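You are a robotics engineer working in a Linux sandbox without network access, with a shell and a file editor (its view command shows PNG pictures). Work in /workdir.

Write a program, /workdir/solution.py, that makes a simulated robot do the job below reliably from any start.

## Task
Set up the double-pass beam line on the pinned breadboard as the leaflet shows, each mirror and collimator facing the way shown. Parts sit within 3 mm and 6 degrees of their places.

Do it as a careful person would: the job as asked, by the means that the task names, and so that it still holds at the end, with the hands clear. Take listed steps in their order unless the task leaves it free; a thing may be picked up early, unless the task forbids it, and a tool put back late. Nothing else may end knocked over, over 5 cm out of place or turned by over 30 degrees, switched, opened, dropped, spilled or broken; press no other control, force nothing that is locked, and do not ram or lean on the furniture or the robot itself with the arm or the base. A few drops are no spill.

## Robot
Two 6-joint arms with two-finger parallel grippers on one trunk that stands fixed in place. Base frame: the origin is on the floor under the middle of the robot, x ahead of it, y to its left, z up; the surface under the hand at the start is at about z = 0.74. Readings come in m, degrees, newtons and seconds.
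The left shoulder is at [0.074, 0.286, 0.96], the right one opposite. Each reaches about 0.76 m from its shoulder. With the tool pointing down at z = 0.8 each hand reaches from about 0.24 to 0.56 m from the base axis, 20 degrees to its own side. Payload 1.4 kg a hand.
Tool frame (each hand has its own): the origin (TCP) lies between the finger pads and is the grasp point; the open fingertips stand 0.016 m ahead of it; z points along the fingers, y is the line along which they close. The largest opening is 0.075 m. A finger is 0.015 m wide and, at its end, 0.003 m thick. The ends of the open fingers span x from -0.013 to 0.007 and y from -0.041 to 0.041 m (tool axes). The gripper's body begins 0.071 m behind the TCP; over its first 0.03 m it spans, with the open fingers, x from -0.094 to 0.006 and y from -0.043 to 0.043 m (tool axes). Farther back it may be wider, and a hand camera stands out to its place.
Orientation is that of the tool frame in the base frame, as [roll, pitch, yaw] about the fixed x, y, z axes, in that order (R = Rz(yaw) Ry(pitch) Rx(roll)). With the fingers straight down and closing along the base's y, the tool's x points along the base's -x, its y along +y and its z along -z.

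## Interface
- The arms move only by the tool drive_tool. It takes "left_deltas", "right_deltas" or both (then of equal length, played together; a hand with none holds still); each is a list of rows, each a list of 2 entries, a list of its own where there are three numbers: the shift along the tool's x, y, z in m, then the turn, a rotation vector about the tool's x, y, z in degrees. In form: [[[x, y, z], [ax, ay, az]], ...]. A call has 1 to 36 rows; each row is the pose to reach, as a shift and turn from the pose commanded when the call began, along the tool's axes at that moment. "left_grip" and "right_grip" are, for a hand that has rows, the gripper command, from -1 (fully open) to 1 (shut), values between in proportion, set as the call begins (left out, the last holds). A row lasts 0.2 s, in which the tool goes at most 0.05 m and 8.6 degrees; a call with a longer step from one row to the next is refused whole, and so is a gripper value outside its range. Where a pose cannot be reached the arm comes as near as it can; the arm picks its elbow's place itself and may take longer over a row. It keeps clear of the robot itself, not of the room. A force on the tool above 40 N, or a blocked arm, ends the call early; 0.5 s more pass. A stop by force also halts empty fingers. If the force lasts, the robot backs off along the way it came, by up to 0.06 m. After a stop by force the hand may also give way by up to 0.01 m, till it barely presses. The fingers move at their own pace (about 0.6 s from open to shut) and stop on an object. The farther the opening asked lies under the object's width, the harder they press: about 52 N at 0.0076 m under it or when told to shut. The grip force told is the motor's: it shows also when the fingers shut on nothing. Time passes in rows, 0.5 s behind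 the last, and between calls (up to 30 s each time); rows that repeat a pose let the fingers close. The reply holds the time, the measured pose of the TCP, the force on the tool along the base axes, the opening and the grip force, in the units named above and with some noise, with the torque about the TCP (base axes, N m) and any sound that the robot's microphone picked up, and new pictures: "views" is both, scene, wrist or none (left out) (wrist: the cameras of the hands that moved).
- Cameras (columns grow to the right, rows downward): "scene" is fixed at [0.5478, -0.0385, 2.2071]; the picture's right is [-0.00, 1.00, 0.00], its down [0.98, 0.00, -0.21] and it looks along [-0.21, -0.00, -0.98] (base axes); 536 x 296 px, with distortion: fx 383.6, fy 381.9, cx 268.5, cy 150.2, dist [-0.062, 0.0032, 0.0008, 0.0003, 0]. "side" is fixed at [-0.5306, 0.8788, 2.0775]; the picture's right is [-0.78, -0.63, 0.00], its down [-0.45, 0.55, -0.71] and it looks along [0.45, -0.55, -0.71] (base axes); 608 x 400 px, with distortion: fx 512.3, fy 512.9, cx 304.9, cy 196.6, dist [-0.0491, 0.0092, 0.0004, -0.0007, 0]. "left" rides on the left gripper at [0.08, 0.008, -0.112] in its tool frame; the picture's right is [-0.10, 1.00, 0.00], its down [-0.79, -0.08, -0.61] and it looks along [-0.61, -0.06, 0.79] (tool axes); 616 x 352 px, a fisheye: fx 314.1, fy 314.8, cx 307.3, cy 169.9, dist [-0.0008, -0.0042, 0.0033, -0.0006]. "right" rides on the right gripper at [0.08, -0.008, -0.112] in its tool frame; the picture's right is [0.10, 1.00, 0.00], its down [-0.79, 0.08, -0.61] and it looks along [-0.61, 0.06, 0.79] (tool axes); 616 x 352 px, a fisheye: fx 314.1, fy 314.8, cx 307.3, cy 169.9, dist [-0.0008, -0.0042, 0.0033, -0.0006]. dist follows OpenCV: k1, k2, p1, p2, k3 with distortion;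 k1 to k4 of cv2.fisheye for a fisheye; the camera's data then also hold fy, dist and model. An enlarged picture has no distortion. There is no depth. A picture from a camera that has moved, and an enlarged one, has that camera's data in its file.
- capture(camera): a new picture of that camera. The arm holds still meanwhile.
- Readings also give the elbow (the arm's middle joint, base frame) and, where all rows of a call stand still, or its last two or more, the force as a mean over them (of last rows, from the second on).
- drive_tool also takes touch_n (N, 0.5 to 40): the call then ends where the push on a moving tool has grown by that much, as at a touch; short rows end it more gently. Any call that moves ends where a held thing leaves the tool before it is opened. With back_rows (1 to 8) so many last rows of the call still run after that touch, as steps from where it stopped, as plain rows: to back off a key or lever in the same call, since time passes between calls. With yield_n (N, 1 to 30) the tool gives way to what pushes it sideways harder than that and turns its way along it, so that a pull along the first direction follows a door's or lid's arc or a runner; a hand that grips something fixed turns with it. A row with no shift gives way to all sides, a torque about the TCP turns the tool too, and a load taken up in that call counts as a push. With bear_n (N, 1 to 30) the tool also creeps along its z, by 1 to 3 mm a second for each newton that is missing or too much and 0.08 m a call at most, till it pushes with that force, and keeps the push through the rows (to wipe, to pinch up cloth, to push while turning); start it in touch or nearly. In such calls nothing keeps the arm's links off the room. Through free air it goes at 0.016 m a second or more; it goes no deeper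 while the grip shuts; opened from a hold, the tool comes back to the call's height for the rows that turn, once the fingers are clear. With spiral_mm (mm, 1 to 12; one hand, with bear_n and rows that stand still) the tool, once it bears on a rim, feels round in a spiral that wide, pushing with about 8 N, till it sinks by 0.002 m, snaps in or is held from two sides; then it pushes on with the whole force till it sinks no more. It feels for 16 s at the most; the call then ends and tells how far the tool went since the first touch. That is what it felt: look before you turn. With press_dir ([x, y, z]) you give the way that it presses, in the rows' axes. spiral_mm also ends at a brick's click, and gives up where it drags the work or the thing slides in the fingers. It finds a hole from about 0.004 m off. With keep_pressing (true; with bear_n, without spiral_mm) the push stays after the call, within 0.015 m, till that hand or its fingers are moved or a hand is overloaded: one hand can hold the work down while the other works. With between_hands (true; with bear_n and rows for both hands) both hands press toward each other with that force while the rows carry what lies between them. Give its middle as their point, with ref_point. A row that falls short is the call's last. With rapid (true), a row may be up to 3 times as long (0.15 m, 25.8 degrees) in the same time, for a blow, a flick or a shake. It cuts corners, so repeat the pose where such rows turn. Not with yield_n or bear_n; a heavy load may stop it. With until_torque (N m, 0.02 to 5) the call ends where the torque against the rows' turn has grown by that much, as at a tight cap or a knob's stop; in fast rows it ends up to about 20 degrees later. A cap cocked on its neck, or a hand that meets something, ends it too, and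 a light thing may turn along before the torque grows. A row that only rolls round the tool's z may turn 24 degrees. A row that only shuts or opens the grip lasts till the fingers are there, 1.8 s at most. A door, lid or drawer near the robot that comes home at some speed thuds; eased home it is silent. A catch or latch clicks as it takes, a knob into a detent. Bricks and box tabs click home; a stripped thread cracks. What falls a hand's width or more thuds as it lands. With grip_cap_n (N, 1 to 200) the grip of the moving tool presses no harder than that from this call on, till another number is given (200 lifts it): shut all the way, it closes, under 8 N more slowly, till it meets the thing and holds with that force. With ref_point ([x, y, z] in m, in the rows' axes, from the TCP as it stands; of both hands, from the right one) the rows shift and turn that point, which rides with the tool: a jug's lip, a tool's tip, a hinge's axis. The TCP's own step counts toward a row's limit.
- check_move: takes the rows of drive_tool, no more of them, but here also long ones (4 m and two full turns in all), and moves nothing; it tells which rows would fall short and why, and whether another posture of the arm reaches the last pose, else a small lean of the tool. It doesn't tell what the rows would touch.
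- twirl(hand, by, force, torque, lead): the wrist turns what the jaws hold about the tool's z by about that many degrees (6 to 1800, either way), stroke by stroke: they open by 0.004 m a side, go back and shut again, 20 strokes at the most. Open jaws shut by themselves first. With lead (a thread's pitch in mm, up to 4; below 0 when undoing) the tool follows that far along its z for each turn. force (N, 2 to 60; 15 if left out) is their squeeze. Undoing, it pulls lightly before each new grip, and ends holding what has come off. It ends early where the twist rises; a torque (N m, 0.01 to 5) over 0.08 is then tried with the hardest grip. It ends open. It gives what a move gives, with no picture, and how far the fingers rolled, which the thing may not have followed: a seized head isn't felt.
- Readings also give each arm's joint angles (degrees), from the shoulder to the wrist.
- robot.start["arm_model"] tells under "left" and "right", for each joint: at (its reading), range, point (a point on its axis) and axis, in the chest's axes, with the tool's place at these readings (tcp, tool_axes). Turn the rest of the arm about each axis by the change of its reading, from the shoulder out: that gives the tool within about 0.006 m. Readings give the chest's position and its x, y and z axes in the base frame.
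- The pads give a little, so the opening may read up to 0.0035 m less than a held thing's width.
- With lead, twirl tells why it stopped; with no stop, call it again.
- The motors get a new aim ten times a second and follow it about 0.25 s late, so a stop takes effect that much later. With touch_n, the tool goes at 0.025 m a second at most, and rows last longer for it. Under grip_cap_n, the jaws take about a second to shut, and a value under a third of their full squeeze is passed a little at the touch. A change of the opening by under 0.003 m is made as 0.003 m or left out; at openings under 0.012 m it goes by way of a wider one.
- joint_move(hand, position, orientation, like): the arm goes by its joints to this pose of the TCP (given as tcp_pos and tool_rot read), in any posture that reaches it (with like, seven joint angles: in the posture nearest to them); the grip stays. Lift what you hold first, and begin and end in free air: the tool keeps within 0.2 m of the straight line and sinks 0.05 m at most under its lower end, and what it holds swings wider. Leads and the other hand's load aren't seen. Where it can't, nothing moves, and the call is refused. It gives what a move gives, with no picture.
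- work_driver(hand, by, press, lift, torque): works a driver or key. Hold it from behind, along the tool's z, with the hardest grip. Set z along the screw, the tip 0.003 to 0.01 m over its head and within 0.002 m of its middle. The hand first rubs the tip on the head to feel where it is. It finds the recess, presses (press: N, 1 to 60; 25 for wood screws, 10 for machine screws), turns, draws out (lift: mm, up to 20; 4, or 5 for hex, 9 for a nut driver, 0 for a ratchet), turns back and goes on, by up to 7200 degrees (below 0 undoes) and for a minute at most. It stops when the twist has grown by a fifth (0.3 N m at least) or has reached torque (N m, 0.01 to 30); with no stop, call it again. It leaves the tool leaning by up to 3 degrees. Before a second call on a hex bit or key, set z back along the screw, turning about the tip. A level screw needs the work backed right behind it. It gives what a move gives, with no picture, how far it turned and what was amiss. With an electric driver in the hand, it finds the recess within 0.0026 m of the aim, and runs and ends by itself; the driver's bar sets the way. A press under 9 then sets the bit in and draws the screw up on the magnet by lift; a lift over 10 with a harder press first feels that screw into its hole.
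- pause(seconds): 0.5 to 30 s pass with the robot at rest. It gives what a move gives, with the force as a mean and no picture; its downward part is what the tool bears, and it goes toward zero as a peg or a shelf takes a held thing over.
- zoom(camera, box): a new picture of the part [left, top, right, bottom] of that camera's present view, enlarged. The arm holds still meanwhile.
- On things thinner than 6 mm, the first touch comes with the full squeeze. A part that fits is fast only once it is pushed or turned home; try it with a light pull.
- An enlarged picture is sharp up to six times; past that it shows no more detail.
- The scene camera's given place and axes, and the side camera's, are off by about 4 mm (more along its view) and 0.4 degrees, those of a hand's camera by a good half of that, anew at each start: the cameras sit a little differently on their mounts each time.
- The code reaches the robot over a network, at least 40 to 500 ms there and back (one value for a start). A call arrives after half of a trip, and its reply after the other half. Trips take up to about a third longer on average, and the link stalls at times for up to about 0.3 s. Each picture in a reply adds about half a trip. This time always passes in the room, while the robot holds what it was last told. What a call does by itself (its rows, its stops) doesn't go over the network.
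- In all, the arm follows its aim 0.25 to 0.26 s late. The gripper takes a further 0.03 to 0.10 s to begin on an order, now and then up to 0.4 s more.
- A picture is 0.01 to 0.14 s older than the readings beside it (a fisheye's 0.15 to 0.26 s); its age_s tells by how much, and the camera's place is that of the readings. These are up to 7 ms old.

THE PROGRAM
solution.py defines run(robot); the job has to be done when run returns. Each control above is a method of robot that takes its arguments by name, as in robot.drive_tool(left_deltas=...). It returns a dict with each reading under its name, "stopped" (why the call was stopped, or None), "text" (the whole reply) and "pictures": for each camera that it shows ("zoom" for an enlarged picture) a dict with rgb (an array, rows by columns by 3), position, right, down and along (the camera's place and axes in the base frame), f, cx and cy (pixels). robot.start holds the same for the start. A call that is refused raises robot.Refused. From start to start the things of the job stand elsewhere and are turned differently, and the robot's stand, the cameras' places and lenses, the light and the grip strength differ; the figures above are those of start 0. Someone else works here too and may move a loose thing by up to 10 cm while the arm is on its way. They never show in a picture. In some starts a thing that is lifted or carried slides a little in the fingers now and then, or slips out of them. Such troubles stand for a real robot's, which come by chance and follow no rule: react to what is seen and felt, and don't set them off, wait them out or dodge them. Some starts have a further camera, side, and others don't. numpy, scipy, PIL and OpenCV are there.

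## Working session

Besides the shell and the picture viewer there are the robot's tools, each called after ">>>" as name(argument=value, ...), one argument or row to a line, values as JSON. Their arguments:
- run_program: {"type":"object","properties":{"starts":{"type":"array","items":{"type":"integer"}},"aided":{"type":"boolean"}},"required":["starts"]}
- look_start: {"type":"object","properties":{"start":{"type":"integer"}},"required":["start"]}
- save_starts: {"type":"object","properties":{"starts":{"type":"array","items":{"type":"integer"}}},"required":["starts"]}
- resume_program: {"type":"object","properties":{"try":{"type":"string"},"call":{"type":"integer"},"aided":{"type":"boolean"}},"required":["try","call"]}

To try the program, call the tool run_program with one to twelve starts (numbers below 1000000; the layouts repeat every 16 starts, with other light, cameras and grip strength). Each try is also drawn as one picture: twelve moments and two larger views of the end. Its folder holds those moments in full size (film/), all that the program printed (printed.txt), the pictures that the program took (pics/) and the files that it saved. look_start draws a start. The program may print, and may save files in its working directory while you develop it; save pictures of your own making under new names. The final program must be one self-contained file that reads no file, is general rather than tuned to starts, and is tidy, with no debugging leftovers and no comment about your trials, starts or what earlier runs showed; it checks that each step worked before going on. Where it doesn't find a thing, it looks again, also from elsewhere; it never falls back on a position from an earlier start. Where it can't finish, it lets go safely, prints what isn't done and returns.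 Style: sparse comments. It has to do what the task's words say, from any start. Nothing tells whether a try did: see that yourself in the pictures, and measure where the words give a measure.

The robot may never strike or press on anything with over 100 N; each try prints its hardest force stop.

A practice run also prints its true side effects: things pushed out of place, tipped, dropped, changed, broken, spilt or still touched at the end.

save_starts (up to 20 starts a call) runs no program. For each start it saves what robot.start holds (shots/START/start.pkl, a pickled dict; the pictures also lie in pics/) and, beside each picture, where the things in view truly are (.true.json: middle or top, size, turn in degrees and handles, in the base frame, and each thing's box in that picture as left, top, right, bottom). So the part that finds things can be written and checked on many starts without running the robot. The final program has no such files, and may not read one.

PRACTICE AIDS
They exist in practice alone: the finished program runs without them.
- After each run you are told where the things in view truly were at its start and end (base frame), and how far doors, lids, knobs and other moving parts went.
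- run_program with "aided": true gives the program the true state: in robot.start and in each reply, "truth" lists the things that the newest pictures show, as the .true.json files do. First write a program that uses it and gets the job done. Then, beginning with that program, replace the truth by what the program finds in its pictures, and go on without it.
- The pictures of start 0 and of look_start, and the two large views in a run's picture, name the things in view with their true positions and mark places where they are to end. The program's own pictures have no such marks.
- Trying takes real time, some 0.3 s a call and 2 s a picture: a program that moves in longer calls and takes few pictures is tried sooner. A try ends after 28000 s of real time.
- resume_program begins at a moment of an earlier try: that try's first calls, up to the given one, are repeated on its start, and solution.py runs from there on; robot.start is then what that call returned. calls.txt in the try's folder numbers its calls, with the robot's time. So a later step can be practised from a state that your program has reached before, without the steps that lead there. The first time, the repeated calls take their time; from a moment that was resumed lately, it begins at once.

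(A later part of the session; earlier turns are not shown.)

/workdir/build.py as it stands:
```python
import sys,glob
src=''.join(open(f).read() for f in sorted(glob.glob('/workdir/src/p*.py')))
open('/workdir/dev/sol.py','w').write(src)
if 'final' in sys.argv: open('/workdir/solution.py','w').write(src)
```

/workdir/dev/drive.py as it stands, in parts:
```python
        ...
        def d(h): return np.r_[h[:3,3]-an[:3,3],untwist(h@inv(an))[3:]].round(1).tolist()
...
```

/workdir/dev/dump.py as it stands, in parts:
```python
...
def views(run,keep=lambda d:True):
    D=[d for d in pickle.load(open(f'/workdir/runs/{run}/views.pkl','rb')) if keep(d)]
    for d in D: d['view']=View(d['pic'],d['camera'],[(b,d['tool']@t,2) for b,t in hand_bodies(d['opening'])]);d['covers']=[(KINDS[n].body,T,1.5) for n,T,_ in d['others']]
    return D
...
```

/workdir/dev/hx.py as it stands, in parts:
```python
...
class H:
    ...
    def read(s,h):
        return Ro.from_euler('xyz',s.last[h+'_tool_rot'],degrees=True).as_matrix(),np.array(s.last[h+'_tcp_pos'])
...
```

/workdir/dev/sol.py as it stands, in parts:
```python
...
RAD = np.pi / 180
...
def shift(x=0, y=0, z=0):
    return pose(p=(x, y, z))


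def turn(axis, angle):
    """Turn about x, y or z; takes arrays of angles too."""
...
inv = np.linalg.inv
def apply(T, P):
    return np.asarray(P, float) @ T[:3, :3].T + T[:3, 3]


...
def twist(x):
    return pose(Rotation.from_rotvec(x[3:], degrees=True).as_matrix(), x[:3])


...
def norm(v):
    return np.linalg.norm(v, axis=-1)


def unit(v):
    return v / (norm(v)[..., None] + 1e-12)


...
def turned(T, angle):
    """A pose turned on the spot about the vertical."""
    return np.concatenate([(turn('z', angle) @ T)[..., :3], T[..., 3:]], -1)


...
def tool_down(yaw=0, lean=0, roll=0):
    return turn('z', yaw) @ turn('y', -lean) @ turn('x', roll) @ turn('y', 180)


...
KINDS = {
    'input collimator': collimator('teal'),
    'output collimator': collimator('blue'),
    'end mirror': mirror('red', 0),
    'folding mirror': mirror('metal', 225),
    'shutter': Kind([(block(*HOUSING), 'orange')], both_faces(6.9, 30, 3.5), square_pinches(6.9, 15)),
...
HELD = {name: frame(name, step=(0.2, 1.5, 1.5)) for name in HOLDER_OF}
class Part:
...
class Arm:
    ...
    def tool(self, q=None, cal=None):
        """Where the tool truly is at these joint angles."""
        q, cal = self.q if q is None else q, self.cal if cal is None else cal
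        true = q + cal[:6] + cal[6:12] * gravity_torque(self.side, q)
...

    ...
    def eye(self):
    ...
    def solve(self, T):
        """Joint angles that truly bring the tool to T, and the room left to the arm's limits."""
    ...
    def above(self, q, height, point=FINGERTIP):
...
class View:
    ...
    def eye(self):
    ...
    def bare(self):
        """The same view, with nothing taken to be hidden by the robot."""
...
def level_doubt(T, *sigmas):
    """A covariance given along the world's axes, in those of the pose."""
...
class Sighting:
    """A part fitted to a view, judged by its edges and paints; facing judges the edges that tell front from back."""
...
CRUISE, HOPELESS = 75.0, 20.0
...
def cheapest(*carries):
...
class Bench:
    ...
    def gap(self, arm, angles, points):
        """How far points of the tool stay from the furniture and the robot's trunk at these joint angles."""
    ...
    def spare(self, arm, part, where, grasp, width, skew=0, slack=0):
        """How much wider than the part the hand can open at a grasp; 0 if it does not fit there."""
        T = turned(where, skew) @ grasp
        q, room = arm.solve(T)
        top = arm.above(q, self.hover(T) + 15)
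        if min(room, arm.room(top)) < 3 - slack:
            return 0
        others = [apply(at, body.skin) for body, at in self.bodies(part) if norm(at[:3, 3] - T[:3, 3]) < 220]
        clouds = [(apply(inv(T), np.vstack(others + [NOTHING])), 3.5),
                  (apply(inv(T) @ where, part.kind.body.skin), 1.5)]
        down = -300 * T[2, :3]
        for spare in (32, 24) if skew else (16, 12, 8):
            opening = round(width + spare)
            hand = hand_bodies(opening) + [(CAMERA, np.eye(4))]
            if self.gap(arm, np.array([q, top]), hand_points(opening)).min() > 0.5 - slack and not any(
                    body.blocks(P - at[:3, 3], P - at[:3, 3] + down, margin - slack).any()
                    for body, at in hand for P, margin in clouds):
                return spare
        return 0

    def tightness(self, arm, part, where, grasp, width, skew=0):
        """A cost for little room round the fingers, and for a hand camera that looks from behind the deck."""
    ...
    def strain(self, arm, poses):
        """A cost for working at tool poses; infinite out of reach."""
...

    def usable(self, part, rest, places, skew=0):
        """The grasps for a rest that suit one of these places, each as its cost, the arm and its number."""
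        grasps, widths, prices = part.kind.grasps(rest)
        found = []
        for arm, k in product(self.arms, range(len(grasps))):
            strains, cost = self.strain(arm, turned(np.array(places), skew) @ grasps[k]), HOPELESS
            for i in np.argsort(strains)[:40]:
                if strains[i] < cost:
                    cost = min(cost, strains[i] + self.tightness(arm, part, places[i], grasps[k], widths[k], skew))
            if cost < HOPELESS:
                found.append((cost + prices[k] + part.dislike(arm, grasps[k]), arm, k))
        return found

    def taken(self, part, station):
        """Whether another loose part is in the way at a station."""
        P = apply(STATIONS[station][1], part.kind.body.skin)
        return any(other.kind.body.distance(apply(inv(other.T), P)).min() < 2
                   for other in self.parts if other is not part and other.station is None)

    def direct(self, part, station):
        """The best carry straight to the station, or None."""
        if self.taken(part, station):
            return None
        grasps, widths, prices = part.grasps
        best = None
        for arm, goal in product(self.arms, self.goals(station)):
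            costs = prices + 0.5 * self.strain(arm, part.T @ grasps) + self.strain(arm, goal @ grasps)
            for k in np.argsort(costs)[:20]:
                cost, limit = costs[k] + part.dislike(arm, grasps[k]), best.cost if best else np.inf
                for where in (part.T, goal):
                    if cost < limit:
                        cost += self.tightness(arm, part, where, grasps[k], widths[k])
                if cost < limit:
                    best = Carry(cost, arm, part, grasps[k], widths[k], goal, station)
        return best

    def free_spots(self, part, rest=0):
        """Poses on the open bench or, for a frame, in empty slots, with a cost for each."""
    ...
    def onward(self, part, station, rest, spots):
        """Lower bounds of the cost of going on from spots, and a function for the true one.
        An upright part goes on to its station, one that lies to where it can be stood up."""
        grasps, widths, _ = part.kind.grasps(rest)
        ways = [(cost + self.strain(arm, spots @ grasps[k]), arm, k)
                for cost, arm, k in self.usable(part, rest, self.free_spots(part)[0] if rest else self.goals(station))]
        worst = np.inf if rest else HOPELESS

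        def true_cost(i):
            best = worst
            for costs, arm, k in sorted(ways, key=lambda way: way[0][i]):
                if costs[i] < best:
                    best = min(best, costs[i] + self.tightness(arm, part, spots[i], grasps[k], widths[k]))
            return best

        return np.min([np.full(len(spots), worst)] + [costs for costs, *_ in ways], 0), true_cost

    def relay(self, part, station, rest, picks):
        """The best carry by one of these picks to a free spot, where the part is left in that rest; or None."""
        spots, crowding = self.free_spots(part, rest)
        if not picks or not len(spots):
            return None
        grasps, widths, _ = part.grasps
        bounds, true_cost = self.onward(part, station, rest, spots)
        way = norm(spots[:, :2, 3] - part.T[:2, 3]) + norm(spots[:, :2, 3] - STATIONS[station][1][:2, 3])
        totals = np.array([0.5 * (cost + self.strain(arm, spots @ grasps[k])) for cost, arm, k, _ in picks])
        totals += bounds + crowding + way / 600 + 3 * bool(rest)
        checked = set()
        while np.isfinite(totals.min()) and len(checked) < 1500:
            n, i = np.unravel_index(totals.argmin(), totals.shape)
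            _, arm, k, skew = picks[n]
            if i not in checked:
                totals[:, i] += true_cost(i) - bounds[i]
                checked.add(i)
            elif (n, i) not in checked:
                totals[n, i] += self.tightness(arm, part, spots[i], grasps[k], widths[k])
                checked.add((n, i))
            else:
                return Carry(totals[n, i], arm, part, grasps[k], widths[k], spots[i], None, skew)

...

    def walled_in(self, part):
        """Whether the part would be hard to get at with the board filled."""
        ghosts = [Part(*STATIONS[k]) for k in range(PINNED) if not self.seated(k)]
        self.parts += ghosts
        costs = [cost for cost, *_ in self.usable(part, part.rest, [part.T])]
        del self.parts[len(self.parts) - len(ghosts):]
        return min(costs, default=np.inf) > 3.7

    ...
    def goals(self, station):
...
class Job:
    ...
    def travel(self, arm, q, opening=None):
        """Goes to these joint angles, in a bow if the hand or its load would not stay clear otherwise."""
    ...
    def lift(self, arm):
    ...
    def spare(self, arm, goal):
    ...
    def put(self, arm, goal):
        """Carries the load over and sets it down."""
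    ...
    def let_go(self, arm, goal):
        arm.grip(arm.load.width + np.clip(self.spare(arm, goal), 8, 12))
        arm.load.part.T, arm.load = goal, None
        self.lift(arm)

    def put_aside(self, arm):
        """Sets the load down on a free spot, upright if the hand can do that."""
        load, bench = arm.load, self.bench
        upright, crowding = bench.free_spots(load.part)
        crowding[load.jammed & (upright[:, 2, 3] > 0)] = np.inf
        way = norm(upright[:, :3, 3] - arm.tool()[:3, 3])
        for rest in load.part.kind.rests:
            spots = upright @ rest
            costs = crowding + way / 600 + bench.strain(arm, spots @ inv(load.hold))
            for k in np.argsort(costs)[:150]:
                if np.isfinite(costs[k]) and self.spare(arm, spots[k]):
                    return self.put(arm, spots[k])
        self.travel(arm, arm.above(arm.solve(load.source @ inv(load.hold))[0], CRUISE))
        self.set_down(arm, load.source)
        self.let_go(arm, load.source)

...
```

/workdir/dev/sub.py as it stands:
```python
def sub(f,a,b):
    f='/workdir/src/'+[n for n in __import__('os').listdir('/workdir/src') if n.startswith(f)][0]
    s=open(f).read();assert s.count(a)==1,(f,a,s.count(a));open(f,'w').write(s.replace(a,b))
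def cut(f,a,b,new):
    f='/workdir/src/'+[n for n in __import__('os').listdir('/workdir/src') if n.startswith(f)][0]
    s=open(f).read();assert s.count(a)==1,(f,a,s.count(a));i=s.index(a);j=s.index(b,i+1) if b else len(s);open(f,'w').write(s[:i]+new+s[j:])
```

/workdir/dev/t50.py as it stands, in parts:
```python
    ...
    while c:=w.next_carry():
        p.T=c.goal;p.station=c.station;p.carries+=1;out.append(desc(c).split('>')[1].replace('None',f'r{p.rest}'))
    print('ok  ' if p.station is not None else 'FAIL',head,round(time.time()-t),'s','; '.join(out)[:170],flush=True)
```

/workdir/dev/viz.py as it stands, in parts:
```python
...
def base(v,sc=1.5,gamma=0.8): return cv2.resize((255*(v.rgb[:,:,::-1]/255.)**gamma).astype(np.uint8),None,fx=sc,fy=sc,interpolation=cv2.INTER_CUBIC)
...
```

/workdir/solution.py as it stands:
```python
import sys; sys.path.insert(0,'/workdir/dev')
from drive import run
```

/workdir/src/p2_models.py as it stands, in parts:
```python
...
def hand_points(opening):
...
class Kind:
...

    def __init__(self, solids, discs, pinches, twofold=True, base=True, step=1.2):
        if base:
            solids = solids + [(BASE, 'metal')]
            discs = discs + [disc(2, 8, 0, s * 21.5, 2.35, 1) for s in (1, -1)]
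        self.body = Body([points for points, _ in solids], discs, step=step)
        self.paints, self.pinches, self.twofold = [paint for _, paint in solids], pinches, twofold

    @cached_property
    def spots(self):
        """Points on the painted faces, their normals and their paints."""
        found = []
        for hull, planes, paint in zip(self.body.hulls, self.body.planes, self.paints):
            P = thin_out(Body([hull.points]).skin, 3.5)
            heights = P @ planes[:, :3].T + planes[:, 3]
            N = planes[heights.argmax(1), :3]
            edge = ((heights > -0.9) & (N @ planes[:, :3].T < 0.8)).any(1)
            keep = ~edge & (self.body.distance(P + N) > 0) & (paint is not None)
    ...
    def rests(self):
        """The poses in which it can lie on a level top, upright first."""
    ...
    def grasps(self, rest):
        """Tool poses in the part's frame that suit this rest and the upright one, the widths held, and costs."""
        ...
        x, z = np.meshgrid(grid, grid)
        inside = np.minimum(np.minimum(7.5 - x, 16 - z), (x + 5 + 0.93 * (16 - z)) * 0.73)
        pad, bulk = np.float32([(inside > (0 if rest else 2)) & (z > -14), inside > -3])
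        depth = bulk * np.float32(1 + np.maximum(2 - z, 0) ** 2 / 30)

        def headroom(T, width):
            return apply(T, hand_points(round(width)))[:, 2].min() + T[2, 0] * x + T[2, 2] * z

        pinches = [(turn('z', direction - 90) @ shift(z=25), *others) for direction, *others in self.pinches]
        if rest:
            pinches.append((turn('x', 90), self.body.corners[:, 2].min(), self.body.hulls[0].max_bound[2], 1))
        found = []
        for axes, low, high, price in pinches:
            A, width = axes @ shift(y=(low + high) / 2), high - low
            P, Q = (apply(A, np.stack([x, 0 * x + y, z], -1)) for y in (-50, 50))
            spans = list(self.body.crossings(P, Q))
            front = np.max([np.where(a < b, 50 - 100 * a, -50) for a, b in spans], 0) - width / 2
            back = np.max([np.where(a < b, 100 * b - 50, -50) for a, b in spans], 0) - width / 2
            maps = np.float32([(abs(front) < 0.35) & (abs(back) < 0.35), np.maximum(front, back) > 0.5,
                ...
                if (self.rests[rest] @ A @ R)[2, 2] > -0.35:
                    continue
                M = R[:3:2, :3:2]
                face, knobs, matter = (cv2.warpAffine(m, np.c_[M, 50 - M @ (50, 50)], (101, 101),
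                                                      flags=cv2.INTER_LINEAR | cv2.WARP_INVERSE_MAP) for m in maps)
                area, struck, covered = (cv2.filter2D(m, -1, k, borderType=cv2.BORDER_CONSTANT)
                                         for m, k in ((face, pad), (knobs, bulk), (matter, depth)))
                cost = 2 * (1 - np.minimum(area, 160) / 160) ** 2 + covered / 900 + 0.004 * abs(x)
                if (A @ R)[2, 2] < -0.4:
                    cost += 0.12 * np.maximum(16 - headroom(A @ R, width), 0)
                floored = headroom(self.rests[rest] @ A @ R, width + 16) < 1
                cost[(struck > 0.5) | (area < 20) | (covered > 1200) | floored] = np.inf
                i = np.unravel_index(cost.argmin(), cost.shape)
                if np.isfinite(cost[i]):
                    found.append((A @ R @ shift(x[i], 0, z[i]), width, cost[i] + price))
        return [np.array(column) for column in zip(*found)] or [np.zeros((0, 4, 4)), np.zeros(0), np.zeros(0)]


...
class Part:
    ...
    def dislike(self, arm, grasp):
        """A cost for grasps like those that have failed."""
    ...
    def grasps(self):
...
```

```bash
cd /workdir/dev; export OMP_NUM_THREADS=1 OPENBLAS_NUM_THREADS=1; pgrep -af "dump.py"; tail -qn1 /tmp/dump*.txt; python3 - <<'E'
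from t50 import *
for n in('folding mirror','end mirror','iris','input collimator','holder'):
  K=KINDS[n]
  for r,T in enumerate(K.rests):
    if not r: continue
    g,W,pr=K.grasps(r)
    ok=[]
    for r2,T2 in enumerate(K.rests):
        m=[k for k in range(len(g)) if (T@g[k])[2,2]<-.45 and (T2@g[k])[2,2]<-.45 and apply(T2@g[k],hand_points(round(W[k]+8)))[:,2].min()>0.5 and apply(T@g[k],hand_points(round(W[k]+8)))[:,2].min()>0.5]
        if m: ok.append(f'r{r2}:{len(m)}')
    print(n,r,T[2,:3].round(2),' '.join(ok))
E
```

```text
148
202
204
142
192
173
218
218
250
176
154
151
folding mirror 1 [0.98 0.   0.21] r0:17 r1:99 r4:10
folding mirror 2 [ 0.24  0.86 -0.45] r1:5 r2:51 r3:32 r6:2
folding mirror 3 [ 0.    0.93 -0.37] r2:31 r3:53 r6:11
folding mirror 4 [ 0.   -0.92 -0.39] r1:15 r4:61 r5:6 r6:1
folding mirror 5 [-0.6  -0.6  -0.54] r5:19
folding mirror 6 [-1.    0.   -0.01] r2:1 r3:12 r6:56
end mirror 1 [ 0.98  0.   -0.19] r0:2 r1:69 r2:1 r3:1
end mirror 2 [ 0.    0.94 -0.33] r2:66 r4:6
end mirror 3 [ 0.   -0.94 -0.33] r3:55 r4:1
end mirror 4 [-0.99  0.09  0.07] r0:10 r2:6 r4:81
iris 1 [ 0.98  0.   -0.22] r0:1 r1:28
iris 2 [ 0.    0.9  -0.43] r2:26
iris 3 [ 0.   -0.9  -0.43] r3:26
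iris 4 [-0.98  0.   -0.22] r0:1 r4:28
input collimator 1 [0.96 0.   0.29] r0:16 r1:84 r2:27 r3:27 r4:6 r5:3 r6:3
input collimator 2 [ 0.78  0.55 -0.3 ] r1:49 r2:90 r3:40 r4:22 r5:37
input collimator 3 [ 0.78 -0.55 -0.3 ] r1:49 r2:40 r3:90 r4:22 r6:37
input collimator 4 [ 0.69  0.   -0.72] r1:17 r2:10 r3:10 r4:23
input collimator 5 [ 0.    0.95 -0.3 ] r0:4 r1:2 r2:32 r5:77 r7:1
input collimator 6 [ 0.   -0.95 -0.3 ] r0:4 r1:2 r3:32 r6:76 r7:1
input collimator 7 [-0.99  0.   -0.13] r0:4 r5:1 r6:1 r7:74
holder 1 [ 0.98  0.   -0.18] r0:1 r1:71 r2:4 r3:4
holder 2 [ 0.    0.94 -0.35] r0:1 r2:74
holder 3 [ 0.   -0.94 -0.35] r0:1 r3:74
holder 4 [-0.98  0.   -0.18] r0:1 r2:4 r3:4 r4:71
```

```bash
cd /workdir/dev; cat > /tmp/e1.py <<'E'
from sub import *
sub('p2','''        pinches = [(turn('z', direction - 90) @ shift(z=25), *others) for direction, *others in self.pinches]
        if rest:
''','''        pinches = self.pinches + self.base_pinches * bool(rest)
        pinches = [(turn('z', direction - 90) @ shift(z=25), *others) for direction, *others in pinches]
        if rest:
''')
sub('p2','''self.pinches, self.twofold = [paint for _, paint in solids], pinches, twofold
''','''self.pinches, self.twofold = [paint for _, paint in solids], pinches, twofold
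        self.base_pinches = [(90, -26.8, 26.8, 1)] if base else []
''')
sub('p2','''    @cached_property
    def reversed_edges''','''    def release(self, rest, grasp):
        """A lean against its rest that brings a slanting hand more upright. Let go so, the part settles by itself."""
        T = self.rests[rest]
        x, y, z = (T @ grasp)[:3, 2]
        leant = twist(np.r_[0, 0, 0, unit(np.array([-y, x, 0])) * np.clip(np.arccos(-z) / RAD - 35, 0, 14)]) @ T
        return inv(T) @ shift(z=-apply(leant, self.body.corners)[:, 2].min()) @ leant

    @cached_property
    def reversed_edges''')
sub('p5','''            if self.gap(arm, np.array([q, top]), hand_points(opening)).min() > 0.5 - slack and not any(''','''            gap = self.gap(arm, np.array([q, top]), hand_points(opening)).min()
            if opening <= 75 and gap > 0.5 - slack and not any(''')
cut('p5','    def usable(self','    def taken(self','''    def usable(self, part, rest, places, skew=0, leaning=False):
        """The grasps for a rest that suit one of these places, each as its cost, the arm and its number."""
        grasps, widths, prices = part.kind.grasps(rest)
        found = []
        for arm, k in product(self.arms, range(len(grasps))):
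            poses = np.array(places) @ (part.kind.release(0, grasps[k]) if leaning else np.eye(4))
            strains, cost = self.strain(arm, turned(poses, skew) @ grasps[k]), HOPELESS
            for i in np.argsort(strains)[:40]:
                if strains[i] < cost:
                    cost = min(cost, strains[i] + self.tightness(arm, part, poses[i], grasps[k], widths[k], skew))
            if cost < HOPELESS:
                found.append((cost + prices[k] + part.dislike(arm, grasps[k]), arm, k))
        return found

''')
sub('p5','''        ways = [(cost + self.strain(arm, spots @ grasps[k]), arm, k)
                for cost, arm, k in self.usable(part, rest, self.free_spots(part)[0] if rest else self.goals(station))]
''','''        places = self.free_spots(part)[0] if rest else self.goals(station)
        ways = [(cost + self.strain(arm, spots @ grasps[k]), arm, k)
                for cost, arm, k in self.usable(part, rest, places, leaning=rest > 0)]
''')
sub('p5','''        totals = np.array([0.5 * (cost + self.strain(arm, spots @ grasps[k])) for cost, arm, k, _ in picks])
''','''        goals = {k: spots @ part.kind.release(rest, grasps[k]) if part.rest else spots for _, _, k, _ in picks}
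        totals = np.array([0.5 * (cost + self.strain(arm, goals[k] @ grasps[k])) for cost, arm, k, _ in picks])
''')
sub('p5','totals[n, i] += self.tightness(arm, part, spots[i], grasps[k], widths[k])','totals[n, i] += self.tightness(arm, part, goals[k][i], grasps[k], widths[k])')
sub('p5','widths[k], spots[i], None, skew)','widths[k], goals[k][i], None, skew)')
sub('p2','''                if (A @ R)[2, 2] < -0.4:
                    cost += 0.12 * np.maximum(16 - headroom(A @ R, width), 0)
''','''                if (A @ R)[2, 2] < -0.3:
                    lean = self.release(0, A @ R) if rest else np.eye(4)
                    cost += 0.12 * np.maximum(16 - headroom(lean @ A @ R, width), 0)
''')
sub('p2','''                    lean = self.release(0, A @ R) if rest else np.eye(4)
                    cost += 0.12 * np.maximum(16 - headroom(lean @ A @ R, width), 0)
''','''                    upright = self.release(0, A @ R) if rest else np.eye(4)
                    cost += 0.12 * np.maximum(16 - headroom(upright @ A @ R, width), 0)
''')
E
python3 - <<'E'
import sys;sys.path.insert(0,'/workdir/dev');exec(open('/tmp/e1.py').read())
E
cd ..; python3 build.py
cd dev; export OMP_NUM_THREADS=1 OPENBLAS_NUM_THREADS=1; sed -i 's/p.T=c.goal;p.station=c.station;p.carries+=1;out/p.T=c.goal;p.T=p.settled if c.station is None else p.T;p.station=c.station;p.carries+=1;out/' t50.py;  python3 - <<'E'
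from t50 import *
for n in('folding mirror','end mirror','iris','input collimator','holder','red frame'):
  K=KINDS[n]
  for r,T in enumerate(K.rests):
    if not r: continue
    g,W,pr=K.grasps(r)
    ok=[]
    for r2,T2 in enumerate(K.rests):
        m=[k for k in range(len(g)) if (T@g[k])[2,2]<-.45 and ((U:=T2@K.release(r2,g[k]))@g[k])[2,2]<-.45 and apply(U@g[k],hand_points(round(W[k]+8)))[:,2].min()>0.5 and apply(T@g[k],hand_points(round(W[k]+8)))[:,2].min()>0.5]
        if m: ok.append(f'r{r2}:{len(m)}'+(f' {sorted(set(W[m].round().astype(int).tolist()))} c{pr[m].min():.1f}' if r2==0 else ''))
    print(n,r,T[2,:3].round(2),' '.join(ok))
E
```

```text
folding mirror 1 [0.98 0.   0.21] r0:39 [10, 28, 54] c1.1 r1:140 r2:27 r3:23 r4:30
folding mirror 2 [ 0.24  0.86 -0.45] r1:23 r2:51 r3:51 r6:4
folding mirror 3 [ 0.    0.93 -0.37] r1:13 r2:52 r3:53 r6:19
folding mirror 4 [ 0.   -0.92 -0.39] r1:26 r4:61 r5:15 r6:14
folding mirror 5 [-0.6  -0.6  -0.54] r0:1 [28] c2.8 r2:8 r3:15 r4:22 r5:53 r6:34
folding mirror 6 [-1.    0.   -0.01] r0:11 [10, 54] c1.8 r2:11 r3:25 r4:8 r5:18 r6:99
end mirror 1 [ 0.98  0.   -0.19] r0:12 [28, 54] c0.6 r1:112 r2:12 r3:12
end mirror 2 [ 0.    0.94 -0.33] r0:6 [10] c1.1 r1:8 r2:66 r4:14
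end mirror 3 [ 0.   -0.94 -0.33] r0:3 [10] c1.7 r1:8 r3:55 r4:8
end mirror 4 [-0.99  0.09  0.07] r0:23 [28, 54] c0.4 r2:12 r3:7 r4:123
iris 1 [ 0.98  0.   -0.22] r0:9 [30, 54] c2.8 r1:70 r2:2 r3:2
iris 2 [ 0.    0.9  -0.43] r0:6 [7] c0.3 r2:26
iris 3 [ 0.   -0.9  -0.43] r0:6 [7] c0.3 r3:26
iris 4 [-0.98  0.   -0.22] r0:9 [30, 54] c2.8 r2:2 r3:2 r4:70
input collimator 1 [0.96 0.   0.29] r0:31 [30, 54] c0.5 r1:126 r2:54 r3:54 r4:64 r5:9 r6:9
input collimator 2 [ 0.78  0.55 -0.3 ] r0:2 [30] c1.6 r1:89 r2:127 r3:84 r4:84 r5:50 r6:7
input collimator 3 [ 0.78 -0.55 -0.3 ] r0:2 [30] c1.6 r1:89 r2:84 r3:127 r4:84 r5:7 r6:50
input collimator 4 [ 0.69  0.   -0.72] r1:32 r2:30 r3:30 r4:72 r5:12 r6:12
input collimator 5 [ 0.    0.95 -0.3 ] r0:10 [14] c0.3 r1:10 r2:54 r4:3 r5:77 r7:9
input collimator 6 [ 0.   -0.95 -0.3 ] r0:10 [14] c0.3 r1:10 r3:54 r4:3 r6:76 r7:9
input collimator 7 [-0.99  0.   -0.13] r0:14 [30, 54] c0.6 r5:12 r6:12 r7:116
holder 1 [ 0.98  0.   -0.18] r0:11 [34, 54] c0.5 r1:114 r2:11 r3:11
holder 2 [ 0.    0.94 -0.35] r0:8 [14] c0.2 r1:8 r2:74 r4:8
holder 3 [ 0.   -0.94 -0.35] r0:8 [14] c0.2 r1:8 r3:74 r4:8
holder 4 [-0.98  0.   -0.18] r0:11 [34, 54] c0.5 r2:11 r3:11 r4:114
red frame 1 [1. 0. 0.] r0:4 [26] c1.7 r1:52 r2:3 r3:3
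red frame 2 [0. 1. 0.] r0:16 [6] c0.3 r2:86
red frame 3 [ 0. -1.  0.] r0:16 [6] c0.3 r3:86
red frame 4 [-1.  0.  0.] r0:4 [26] c1.7 r2:3 r3:3 r4:52
```

```bash
cd /workdir/dev; cat > /tmp/e1.py <<'E'
from sub import *
sub('p2','''        self.base_pinches = [(90, -26.8, 26.8, 1)] if base else []
''','''        self.base_pinches, self.safe_lean = ([(90, -26.8, 26.8, 1)], 14) if base else ([], 0)
''')
cut('p2','    def release(self','    @cached_property\n    def reversed','''    def release(self, rest, grasp):
        """A lean against its rest that brings a slanting hand more upright. Let go so, the part settles by itself."""
        T = self.rests[rest]
        x, y, z = (T @ grasp)[:3, 2]
        angle = np.clip(np.arctan2(np.hypot(x, y), -z) / RAD - 35, 0, self.safe_lean)
        leant = twist(np.r_[0, 0, 0, unit(np.array([-y, x, 0])) * angle]) @ T
        return inv(T) @ shift(z=-apply(leant, self.body.corners)[:, 2].min()) @ leant

''')
sub('p5','''        if self.taken(part, station):
            return None''','''        if part.rest or self.taken(part, station):
            return None''')
sub('p7','''        arm.load.part.T, arm.load = goal, None
        self.lift(arm)
''','''        arm.load.part.T, arm.load = Part(arm.load.part.name, goal).settled, None
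        self.lift(arm)
''')
cut('p7','    def put_aside(self','        self.travel(arm, arm.above(arm.solve(load.source','''    def put_aside(self, arm):
        """Sets the load down on a free spot, upright if the hand can do that."""
        load, bench, kind = arm.load, self.bench, arm.load.part.kind
        for rest in range(len(kind.rests)):
            spots, costs = bench.free_spots(load.part, rest)
            costs[load.jammed & (spots[:, 2, 3] > 0) & (rest == 0)] = np.inf
            spots = spots @ kind.release(rest, inv(load.hold))
            costs += norm(spots[:, :3, 3] - arm.tool()[:3, 3]) / 600 + bench.strain(arm, spots @ inv(load.hold))
            for k in np.argsort(costs)[:150]:
                if np.isfinite(costs[k]) and self.spare(arm, spots[k]):
                    return self.put(arm, spots[k])
''')
E
python3 - <<'E'
import sys;sys.path.insert(0,'/workdir/dev');exec(open('/tmp/e1.py').read())
E
cd ..; python3 build.py
cd dev; export OMP_NUM_THREADS=1 OPENBLAS_NUM_THREADS=1; python3 - <<'E'
from sol import *
K=KINDS['holder']
for lean in(0,40,60,-60):
    g=tool_down(0,lean);g[2,3]=30
    R=K.release(0,g);print(lean,np.degrees(np.arccos(-(R@g)[2,2])).round(1),R[:3,3].round(2))
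E
(timeout 560 python3 t50.py "range(0,120,2)" > /tmp/a.txt &  timeout 560 python3 t50.py "range(1,120,2)" > /tmp/b.txt; wait); cat /tmp/a.txt /tmp/b.txt | wc -l; grep -h FAIL /tmp/a.txt /tmp/b.txt; grep -h -c skew /tmp/a.txt /tmp/b.txt; head -20 /tmp/a.txt
```

```text
0 0.0 [ 0.   0.  -0.4]
40 35.0 [0.   0.   0.63]
60 46.0 [0.   0.   2.47]
-60 46.0 [0.   0.   2.47]
120
FAIL 16 iris r4 [147, 122] b458 3 s 
FAIL 66 blue fram r4 [-10, -298] b558 4 s 
FAIL 82 red frame r4 [62, -330] b558 2 s 
FAIL 92 red frame r2 [-14, -323] b458 6 s 
FAIL 102 blue fram r4 [-13, -235] b608 12 s r4 r c12.7 tilt20/20 w26 room72/72; r4 r c8.7 tilt5/5 w26 room74/74; r4 r c8.7 tilt5/5 w26 room74/74; r4 r c8.7 tilt5/5 w26 room74/74; r4 r c8.7 tilt5/5 w26 room74/74; r4
FAIL 106 iris r2 [-214, 149] b408 1 s 
FAIL 114 red frame r4 [101, -347] b558 1 s 
FAIL 1 red frame r1 [1, -347] b508 5 s 
FAIL 37 blue fram r1 [-4, -279] b558 4 s 
FAIL 47 green fra r3 [-21, -330] b508 6 s 
FAIL 81 input col r4 [104, -110] b508 4 s 
FAIL 95 yellow fr r1 [-67, -282] b508 4 s 
FAIL 115 green fra r1 [3, -348] b458 3 s 
1
5
ok   0 folding m r5 [-155, -164] b458 7 s r5 r c10.5 tilt3/3 w28 room52/52; r0 l c4.4 tilt65/51 w28 room10/22; 9 r c0.6 tilt5/5 w28 room37/37
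ok   2 holder r4 [-76, 301] b558 8 s r4 l c6.6 tilt9/9 w34 room43/43; r0 l c3.1 tilt65/51 w34 room11/33; 2 l c1.0 tilt35/35 w14 room56/56
ok   4 yellow fr r1 [-68, -243] b508 6 s r1 r c9.2 tilt5/5 w48 room62/62; r0 r c3.2 tilt55/55 w26 room28/28; 15 r c0.4 tilt20/20 w6 room55/55
ok   6 holder r4 [-129, 137] b608 3 s r0 l c2.5 tilt50/36 w34 room33/52; 10 r c0.5 tilt20/20 w14 room34/34
ok   8 splitter r1 [-258, 42] b558 5 s r0 l c5.1 tilt70/56 w29 room2/31; 3 l c1.4 tilt30/30 w24 room27/27
ok   10 holder r4 [157, -49] b408 20 s r4 r c8.1 tilt24/24 w54 room74/74; r0 l c2.6 tilt50/36 w34 room35/56; 5 l c0.5 tilt10/10 w34 room35/35
ok   12 shutter r1 [-81, 366] b458 4 s r0 l c2.7 tilt55/41 w30 room25/44; 11 r c0.4 tilt10/10 w14 room82/82
ok   14 input col r7 [-257, 236] b458 4 s r0 l c2.4 tilt65/51 w30 room2/26; 0 l c0.5 tilt10/10 w14 room35/35
FAIL 16 iris r4 [147, 122] b458 3 s 
ok   18 holder r4 [-179, 174] b558 3 s r0 l c3.3 tilt50/36 w34 room29/51; 10 r c0.4 tilt15/15 w14 room29/29
ok   20 holder r4 [188, 175] b508 9 s r4 l c9.1 tilt51/37 w34 room7/27; r0 l c2.8 tilt65/51 w34 room8/31; 2 l c0.8 tilt30/30 w14 room33/33
ok   22 end mirro r2 [-105, 220] b608 2 s r0 l c7.1 tilt60/46 w10 room14/35; 8 r c3.8 tilt30/30 w10 room11/11
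ok   24 iris r1 [-261, -167] b558 6 s r1 r c9.4 tilt12/12 w54 room86/86; r0 r c3.9 tilt50/36 w30 room28/49; 7 r c0.8 tilt30/30 w7 room39/39
ok   26 isolator r4 [-132, -315] b408 21 s r4 r c7.5 tilt6/6 w28 room28/28; r0 l c2.9 tilt50/36 w28 room9/34; 1 l c0.4 tilt10/10 w28 room79/79
ok   28 holder r4 [36, 302] b458 9 s r4 l c6.7 tilt9/9 w34 room31/31; r0 l c2.4 tilt50/36 w34 room25/46; 10 l c0.4 tilt15/15 w14 room32/32
ok   30 holder r2 [-228, -19] b458 10 s r2 l c6.7 tilt10/10 w14 room28/28; r0 l c2.6 tilt70/56 w14 room16/28; 10 r c0.4 tilt10/10 w14 room78/78
ok   32 holder r1 [-57, 219] b458 9 s r1 l c7.3 tilt9/9 w54 room25/25; r0 l c2.7 tilt50/36 w34 room32/45; 6 r c0.4 tilt10/10 w14 room50/50
ok   34 folding m r6 [-218, -176] b558 11 s r6 r c10.1 tilt14/14 w54 room58/58; r0 l c4.1 tilt50/36 w54 room28/41; 9 l c0.7 tilt20/20 w28 room43/43
ok   36 input col r7 [-182, 293] b508 2 s r0 l c2.4 tilt65/51 w30 room8/26; 0 l c0.5 tilt15/15 w14 room37/37
ok   38 end mirro r1 [-97, 261] b608 7 s r1 l c7.2 tilt9/9 w28 room58/58; r0 l c6.2 tilt70/56 w28 room-2/25; 8 r c3.9 tilt30/30 w10 room10/10
```

```bash
cd /workdir/dev; cat > /tmp/e1.py <<'E'
from sub import *
sub('p5','way / 600 + 3 * bool(rest)','way / 600 + 3 * (1 + part.carries) * bool(rest)')
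cut('p5','''            best = None
            for rest in sorted(''','    def walled_in','''            for rests in ({0, part.rest}, range(1, len(part.kind.rests) if part.rest else 0)):
                if best := cheapest(*(self.relay(part, station, rest, picks) for rest in rests)):
                    return best

''')
E
python3 - <<'E'
import sys;sys.path.insert(0,'/workdir/dev');exec(open('/tmp/e1.py').read())
E
cd ..; python3 build.py; cd dev; cat show.py; export OMP_NUM_THREADS=1 OPENBLAS_NUM_THREADS=1; python3 - <<'E'
from dump import *
D=views('026_start76',lambda d:'frame' in d['name'] and d['what']=='loose')
print([(d['n'],d['name'],d['T'][:3,3].round().tolist()) for d in D])
ims=[base(d['view'],1.0) for d in D[0:8:2]]
cv2.imwrite('../v.png',np.vstack([np.hstack(ims[:2]),np.hstack(ims[2:4])]))
E
```

```text
"""show.py run:call ... : whole views with the sighting drawn"""
from dump import *
from mont import mont
ims=[];C={}
for a in sys.argv[1:]:
    run,n=a.split(':');D=C.setdefault(run,None) or views(run,lambda d:f"{run}:{d['n']}" in sys.argv);C[run]=D;d=next(d for d in D if d['n']==int(n));v=d['view']
    im=base(v,1,.75);drawfit(im,v,KINDS[d['name']].body,d['T'],d['covers'],9);im=np.ascontiguousarray(im[::-1,::-1]);cv2.putText(im,a[4:]+' '+d['name'],(5,20),0,.7,(0,255,255),2);ims.append(im)
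mont(ims,3,460)
[(536, 'red frame', [30.0, -314.0, -6.0]), (539, 'red frame', [29.0, -314.0, -6.0]), (561, 'green frame', [-42.0, -314.0, -6.0]), (564, 'green frame', [-43.0, -313.0, -6.0]), (589, 'blue frame', [30.0, -266.0, -6.0]), (592, 'blue frame', [29.0, -265.0, -6.0]), (614, 'yellow frame', [-42.0, -265.0, -6.0]), (617, 'yellow frame', [-42.0, -266.0, -6.0])]
```

View /workdir/v.png

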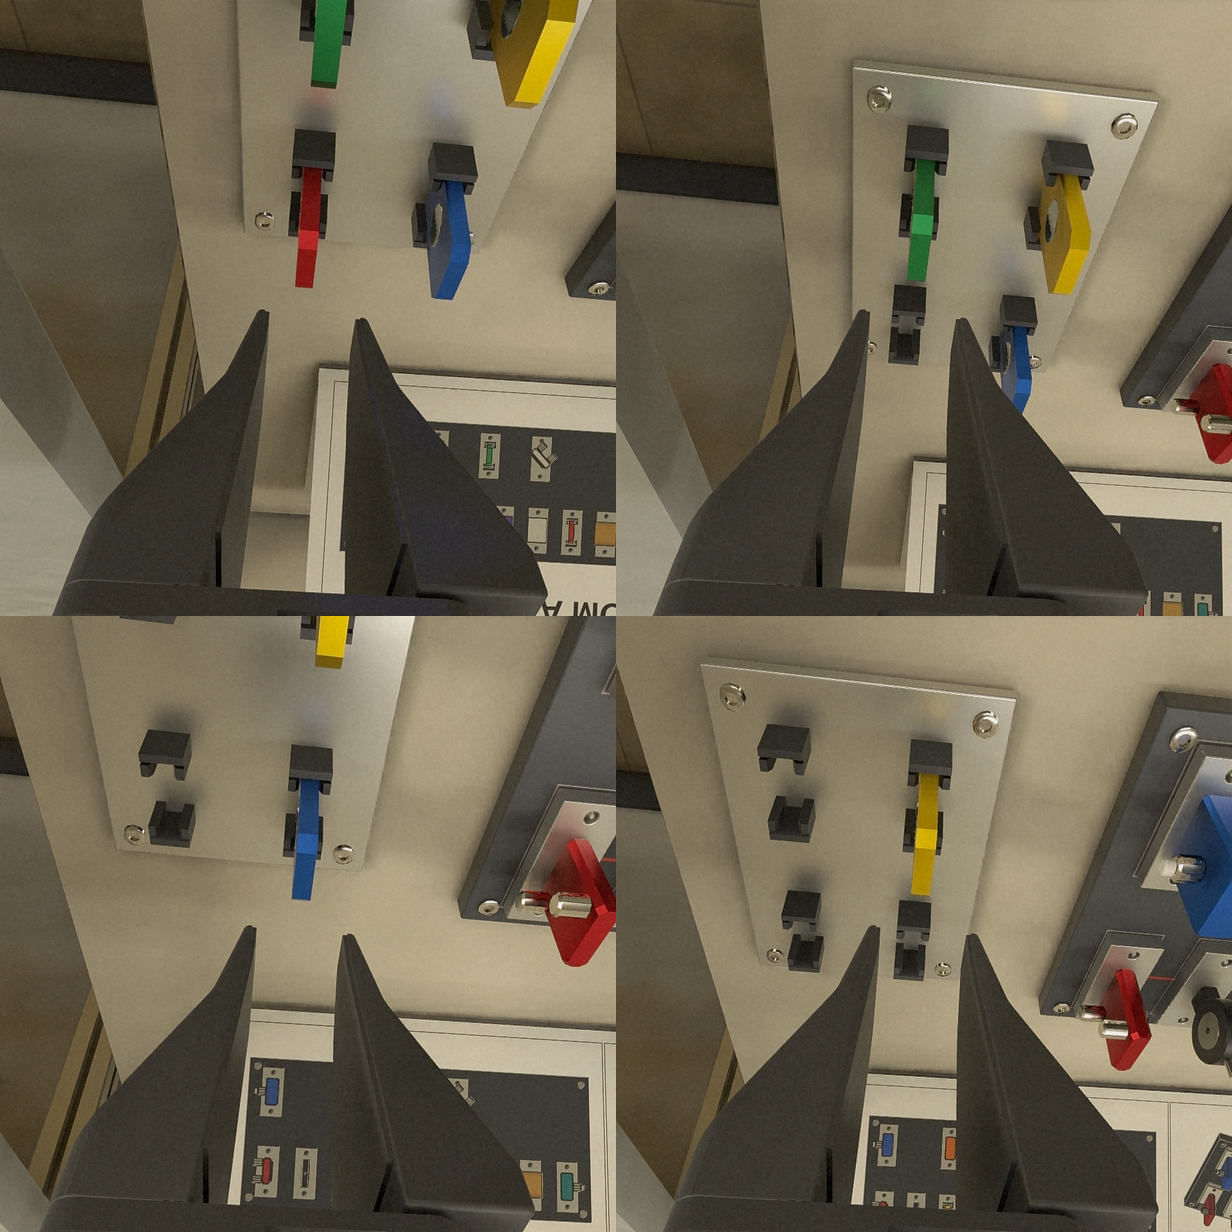

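```bash
cd /workdir/dev; cat > t51.py <<'E'
from dump import *
for s in sys.argv[1:]:
    D=views(f'026_start{s}',lambda d:'frame' in d['name'] and d['what']=='held')
    last=None;row=''
    for d in D:
        if d['load']!=last or d['name']!=ln: print(row);row=f"{s} {d['name'][:3]} @{d['n']}:";anchor=d['anchor'];last=d['load'];ln=d['name']
        v=d['view'].bare();tool=d['tool']
        firm=Sighting(v,d['name'],tool@anchor,level_doubt(anchor,.7,.7,.7,.5,.25,.4),3,d['covers'],HELD[d['name']])
        h=inv(tool)@firm.T
        row+=f" {firm.score:.2f}/{norm((h-anchor)[:3,3]):.1f}/z{firm.T[2,3]:.0f}"
    print(row)
E
export OMP_NUM_THREADS=1 OPENBLAS_NUM_THREADS=1; (python3 t51.py 76 77 78 79 80 81 > /tmp/a.txt & python3 t51.py 82 85 86 88 90 91 > /tmp/b.txt; wait); cat /tmp/a.txt /tmp/b.txt | grep . | cut -c1-260
```

```text
76 red @545: 0.66/0.6/z77 0.70/0.6/z43 0.68/0.4/z43 0.60/0.4/z9
76 gre @572: 0.68/0.5/z73 0.61/0.5/z41 0.61/0.5/z41 0.55/0.3/z10
76 blu @598: 0.65/0.5/z75 0.70/0.3/z42 0.69/0.3/z42 0.63/0.3/z9
76 yel @622: 0.64/0.5/z76 0.71/0.5/z40 0.63/0.4/z40 0.70/0.5/z41 0.63/0.3/z10
77 red @601: 0.62/1.0/z79 0.65/0.9/z45 0.66/1.0/z35 0.63/0.5/z9
77 blu @633: 0.61/0.6/z75 0.50/0.7/z40 0.61/0.6/z40 0.67/0.5/z34 0.64/0.6/z42 0.64/0.5/z36 0.62/0.6/z9 0.69/0.5/z52 0.65/0.3/z54 0.66/0.3/z37 0.65/0.3/z55 0.65/0.5/z51 0.65/0.4/z36 0.64/0.3/z55 0.64/0.3/z55 0.72/0.4/z37 0.66/0.4/z47 0.66/0.3/z54 0.65/0.3/z35 0
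77 blu @826: 0.61/0.5/z79 0.70/1.0/z45 0.63/0.9/z40 0.60/0.7/z9
77 yel @854: 0.37/0.5/z78 0.39/0.4/z50 0.44/1.1/z45 0.47/0.9/z44 0.39/0.4/z49 0.40/0.4/z49 0.48/1.0/z44 0.47/0.8/z45 0.48/0.4/z44 0.38/0.4/z19 0.38/0.3/z86
77 gre @957: 0.65/0.5/z76 0.68/0.7/z43 0.63/0.7/z43 0.64/0.4/z10
77 yel @988: 0.69/1.7/z79 0.68/1.5/z45 0.67/1.5/z40 0.62/0.6/z9
78 red @683: 0.66/0.9/z76 0.65/1.0/z43 0.64/1.1/z43 0.64/0.8/z8
78 yel @710: 0.70/0.5/z76 0.68/0.5/z39 0.70/0.6/z39 0.60/0.3/z8
78 blu @735: 0.71/0.6/z75 0.72/1.0/z40 0.71/1.0/z40 0.63/0.3/z8
78 gre @763: 0.71/0.7/z78 0.69/0.8/z37 0.68/1.1/z39 0.55/1.1/z39 0.64/0.6/z7
79 red @508: 0.63/0.4/z76 0.64/0.3/z47 0.66/0.8/z43 0.59/0.6/z9
79 blu @533: 0.64/0.6/z76 0.67/0.4/z44 0.66/0.5/z43 0.66/0.6/z9
79 yel @559: 0.63/0.8/z75 0.61/0.3/z39 0.60/0.2/z39 0.59/0.3/z9
79 gre @582: 0.69/0.6/z75 0.66/0.5/z40 0.66/0.6/z40 0.57/0.1/z10
80 red @631: 0.67/0.5/z78 0.61/0.9/z41 0.64/0.7/z42 0.57/0.5/z9
80 yel @657: 0.68/0.5/z79 0.58/0.4/z40 0.69/0.4/z40 0.60/0.5/z10
80 blu @684: 0.69/0.4/z75 0.63/0.3/z39 0.62/0.4/z39 0.62/0.3/z9
81 red @618: 0.66/1.1/z78 0.73/0.9/z41 0.73/1.0/z38 0.75/1.0/z38 0.72/1.0/z40 0.76/1.1/z37 0.74/1.0/z37 0.73/1.0/z37 0.60/0.1/z11
81 blu @670: 0.67/0.8/z75 0.65/0.7/z40 0.65/0.8/z41 0.58/0.2/z9
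81 yel @696: 0.69/1.2/z77 0.67/1.5/z45 0.56/1.3/z37 0.68/1.5/z37 0.62/0.1/z9
81 gre @724: 0.65/0.9/z77 0.66/0.8/z44 0.63/0.5/z39 0.50/0.1/z10
82 red @598: 0.66/0.7/z75 0.68/0.7/z41 0.72/0.6/z38 0.72/0.6/z39 0.44/0.6/z9 0.63/1.0/z36 0.69/0.8/z44 0.68/1.5/z34 0.64/0.8/z35 0.66/0.9/z36 0.65/1.1/z34 0.68/0.7/z44 0.69/1.3/z39 0.63/0.6/z34 0.68/0.6/z42 0.66/0.6/z43 0.68/0.7/z34 0.70/1.1/z43 0.70/1.3/z44 0
82 red @727: 0.67/1.2/z78 0.61/0.6/z40 0.59/0.6/z41 0.62/0.6/z9
82 blu @759: 0.67/0.8/z78 0.69/0.7/z48 0.68/0.7/z37 0.68/0.6/z37 0.66/0.9/z42 0.62/0.2/z9
82 yel @794: 0.67/0.9/z75 0.70/1.0/z41 0.68/0.7/z37 0.69/0.8/z37 0.56/0.3/z9 0.58/1.2/z47 0.63/0.6/z47 0.64/0.8/z35 0.67/1.1/z58 0.66/0.9/z50 0.66/0.9/z52 0.67/0.8/z35 0.66/0.6/z49 0.67/1.3/z46 0.61/0.8/z35 0.66/1.2/z60 0.67/0.9/z52 0.67/0.8/z35 0.66/1.2/z59 0
82 gre @1036: 0.67/0.5/z79 0.61/0.9/z41 0.61/0.8/z43 0.57/0.3/z9
85 red @659: 0.64/0.5/z80 0.65/0.3/z39 0.65/0.5/z41 0.65/0.5/z41 0.64/0.3/z9
85 blu @692: 0.69/0.8/z75 0.57/0.9/z42 0.63/1.1/z43 0.61/0.4/z9
85 yel @721: 0.71/0.3/z77 0.66/0.4/z38 0.68/0.3/z42 0.59/0.2/z9
85 gre @876: 0.69/0.9/z73 0.59/0.9/z38 0.59/1.0/z38 0.55/1.1/z8
86 red @732: 0.47/1.2/z75 0.61/1.2/z46 0.67/1.2/z41 0.58/0.9/z11
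86 blu @759: 0.66/0.8/z76 0.66/0.9/z46 0.65/0.8/z41 0.59/0.1/z9
86 yel @783: 0.63/0.7/z75 0.67/1.1/z45 0.67/0.9/z41 0.55/0.4/z9 0.59/0.6/z42 0.63/0.2/z42 0.67/0.7/z35 0.62/0.6/z41 0.66/0.7/z46 0.59/0.1/z37 0.62/0.7/z41 0.62/0.6/z41 0.58/0.1/z36 0.63/0.6/z41 0.65/0.6/z41 0.00/0.2/z28 0.52/0.3/z35 0.65/0.6/z42 0.65/0.6/z41 0
86 yel @940: 0.61/1.4/z78 0.66/1.0/z39 0.67/1.0/z40 0.50/1.3/z10
86 gre @971: 0.66/1.0/z78 0.70/1.1/z43 0.70/1.1/z43 0.60/0.2/z9
88 red @642: 0.67/0.6/z73 0.59/1.3/z40 0.65/1.2/z41 0.53/0.3/z10
88 red @670: 0.43/0.4/z75 0.40/0.3/z49 0.39/0.2/z50 0.23/0.6/z17
88 blu @702: 0.63/0.5/z76 0.64/0.6/z36 0.66/1.1/z39 0.64/0.5/z34 0.66/0.8/z46 0.65/1.1/z45 0.57/0.2/z8
88 yel @738: 0.59/0.6/z77 0.64/0.8/z47 0.64/0.8/z41 0.60/0.4/z9
88 gre @765: 0.66/0.7/z75 0.67/0.9/z41 0.65/1.0/z41 0.44/0.4/z9
90 red @590: 0.70/0.4/z81 0.64/0.4/z49 0.68/0.5/z42 0.64/0.2/z9
90 gre @618: 0.70/0.6/z78 0.67/0.7/z44 0.66/0.7/z41 0.60/0.3/z9
90 blu @643: 0.71/0.6/z77 0.71/0.6/z41 0.65/0.5/z41 0.64/0.3/z9
90 yel @669: 0.69/0.3/z77 0.57/0.7/z46 0.60/0.4/z38 0.69/0.3/z39 0.61/0.1/z39 0.60/0.2/z9
91 red @488: 0.64/1.2/z77 0.43/0.9/z42 0.45/0.8/z40 0.68/1.5/z39 0.67/1.8/z39 0.57/0.4/z9
91 red @527: 0.71/1.2/z75 0.64/1.3/z39 0.66/1.3/z40 0.60/0.4/z9
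91 blu @557: 0.67/1.0/z78 0.59/1.1/z42 0.61/1.1/z39 0.62/0.3/z8
91 yel @582: 0.65/0.8/z78 0.66/1.4/z40 0.66/1.2/z41 0.62/0.2/z9
91 gre @608: 0.64/1.4/z80 0.67/1.3/z41 0.68/1.5/z41 0.65/1.0/z9
```

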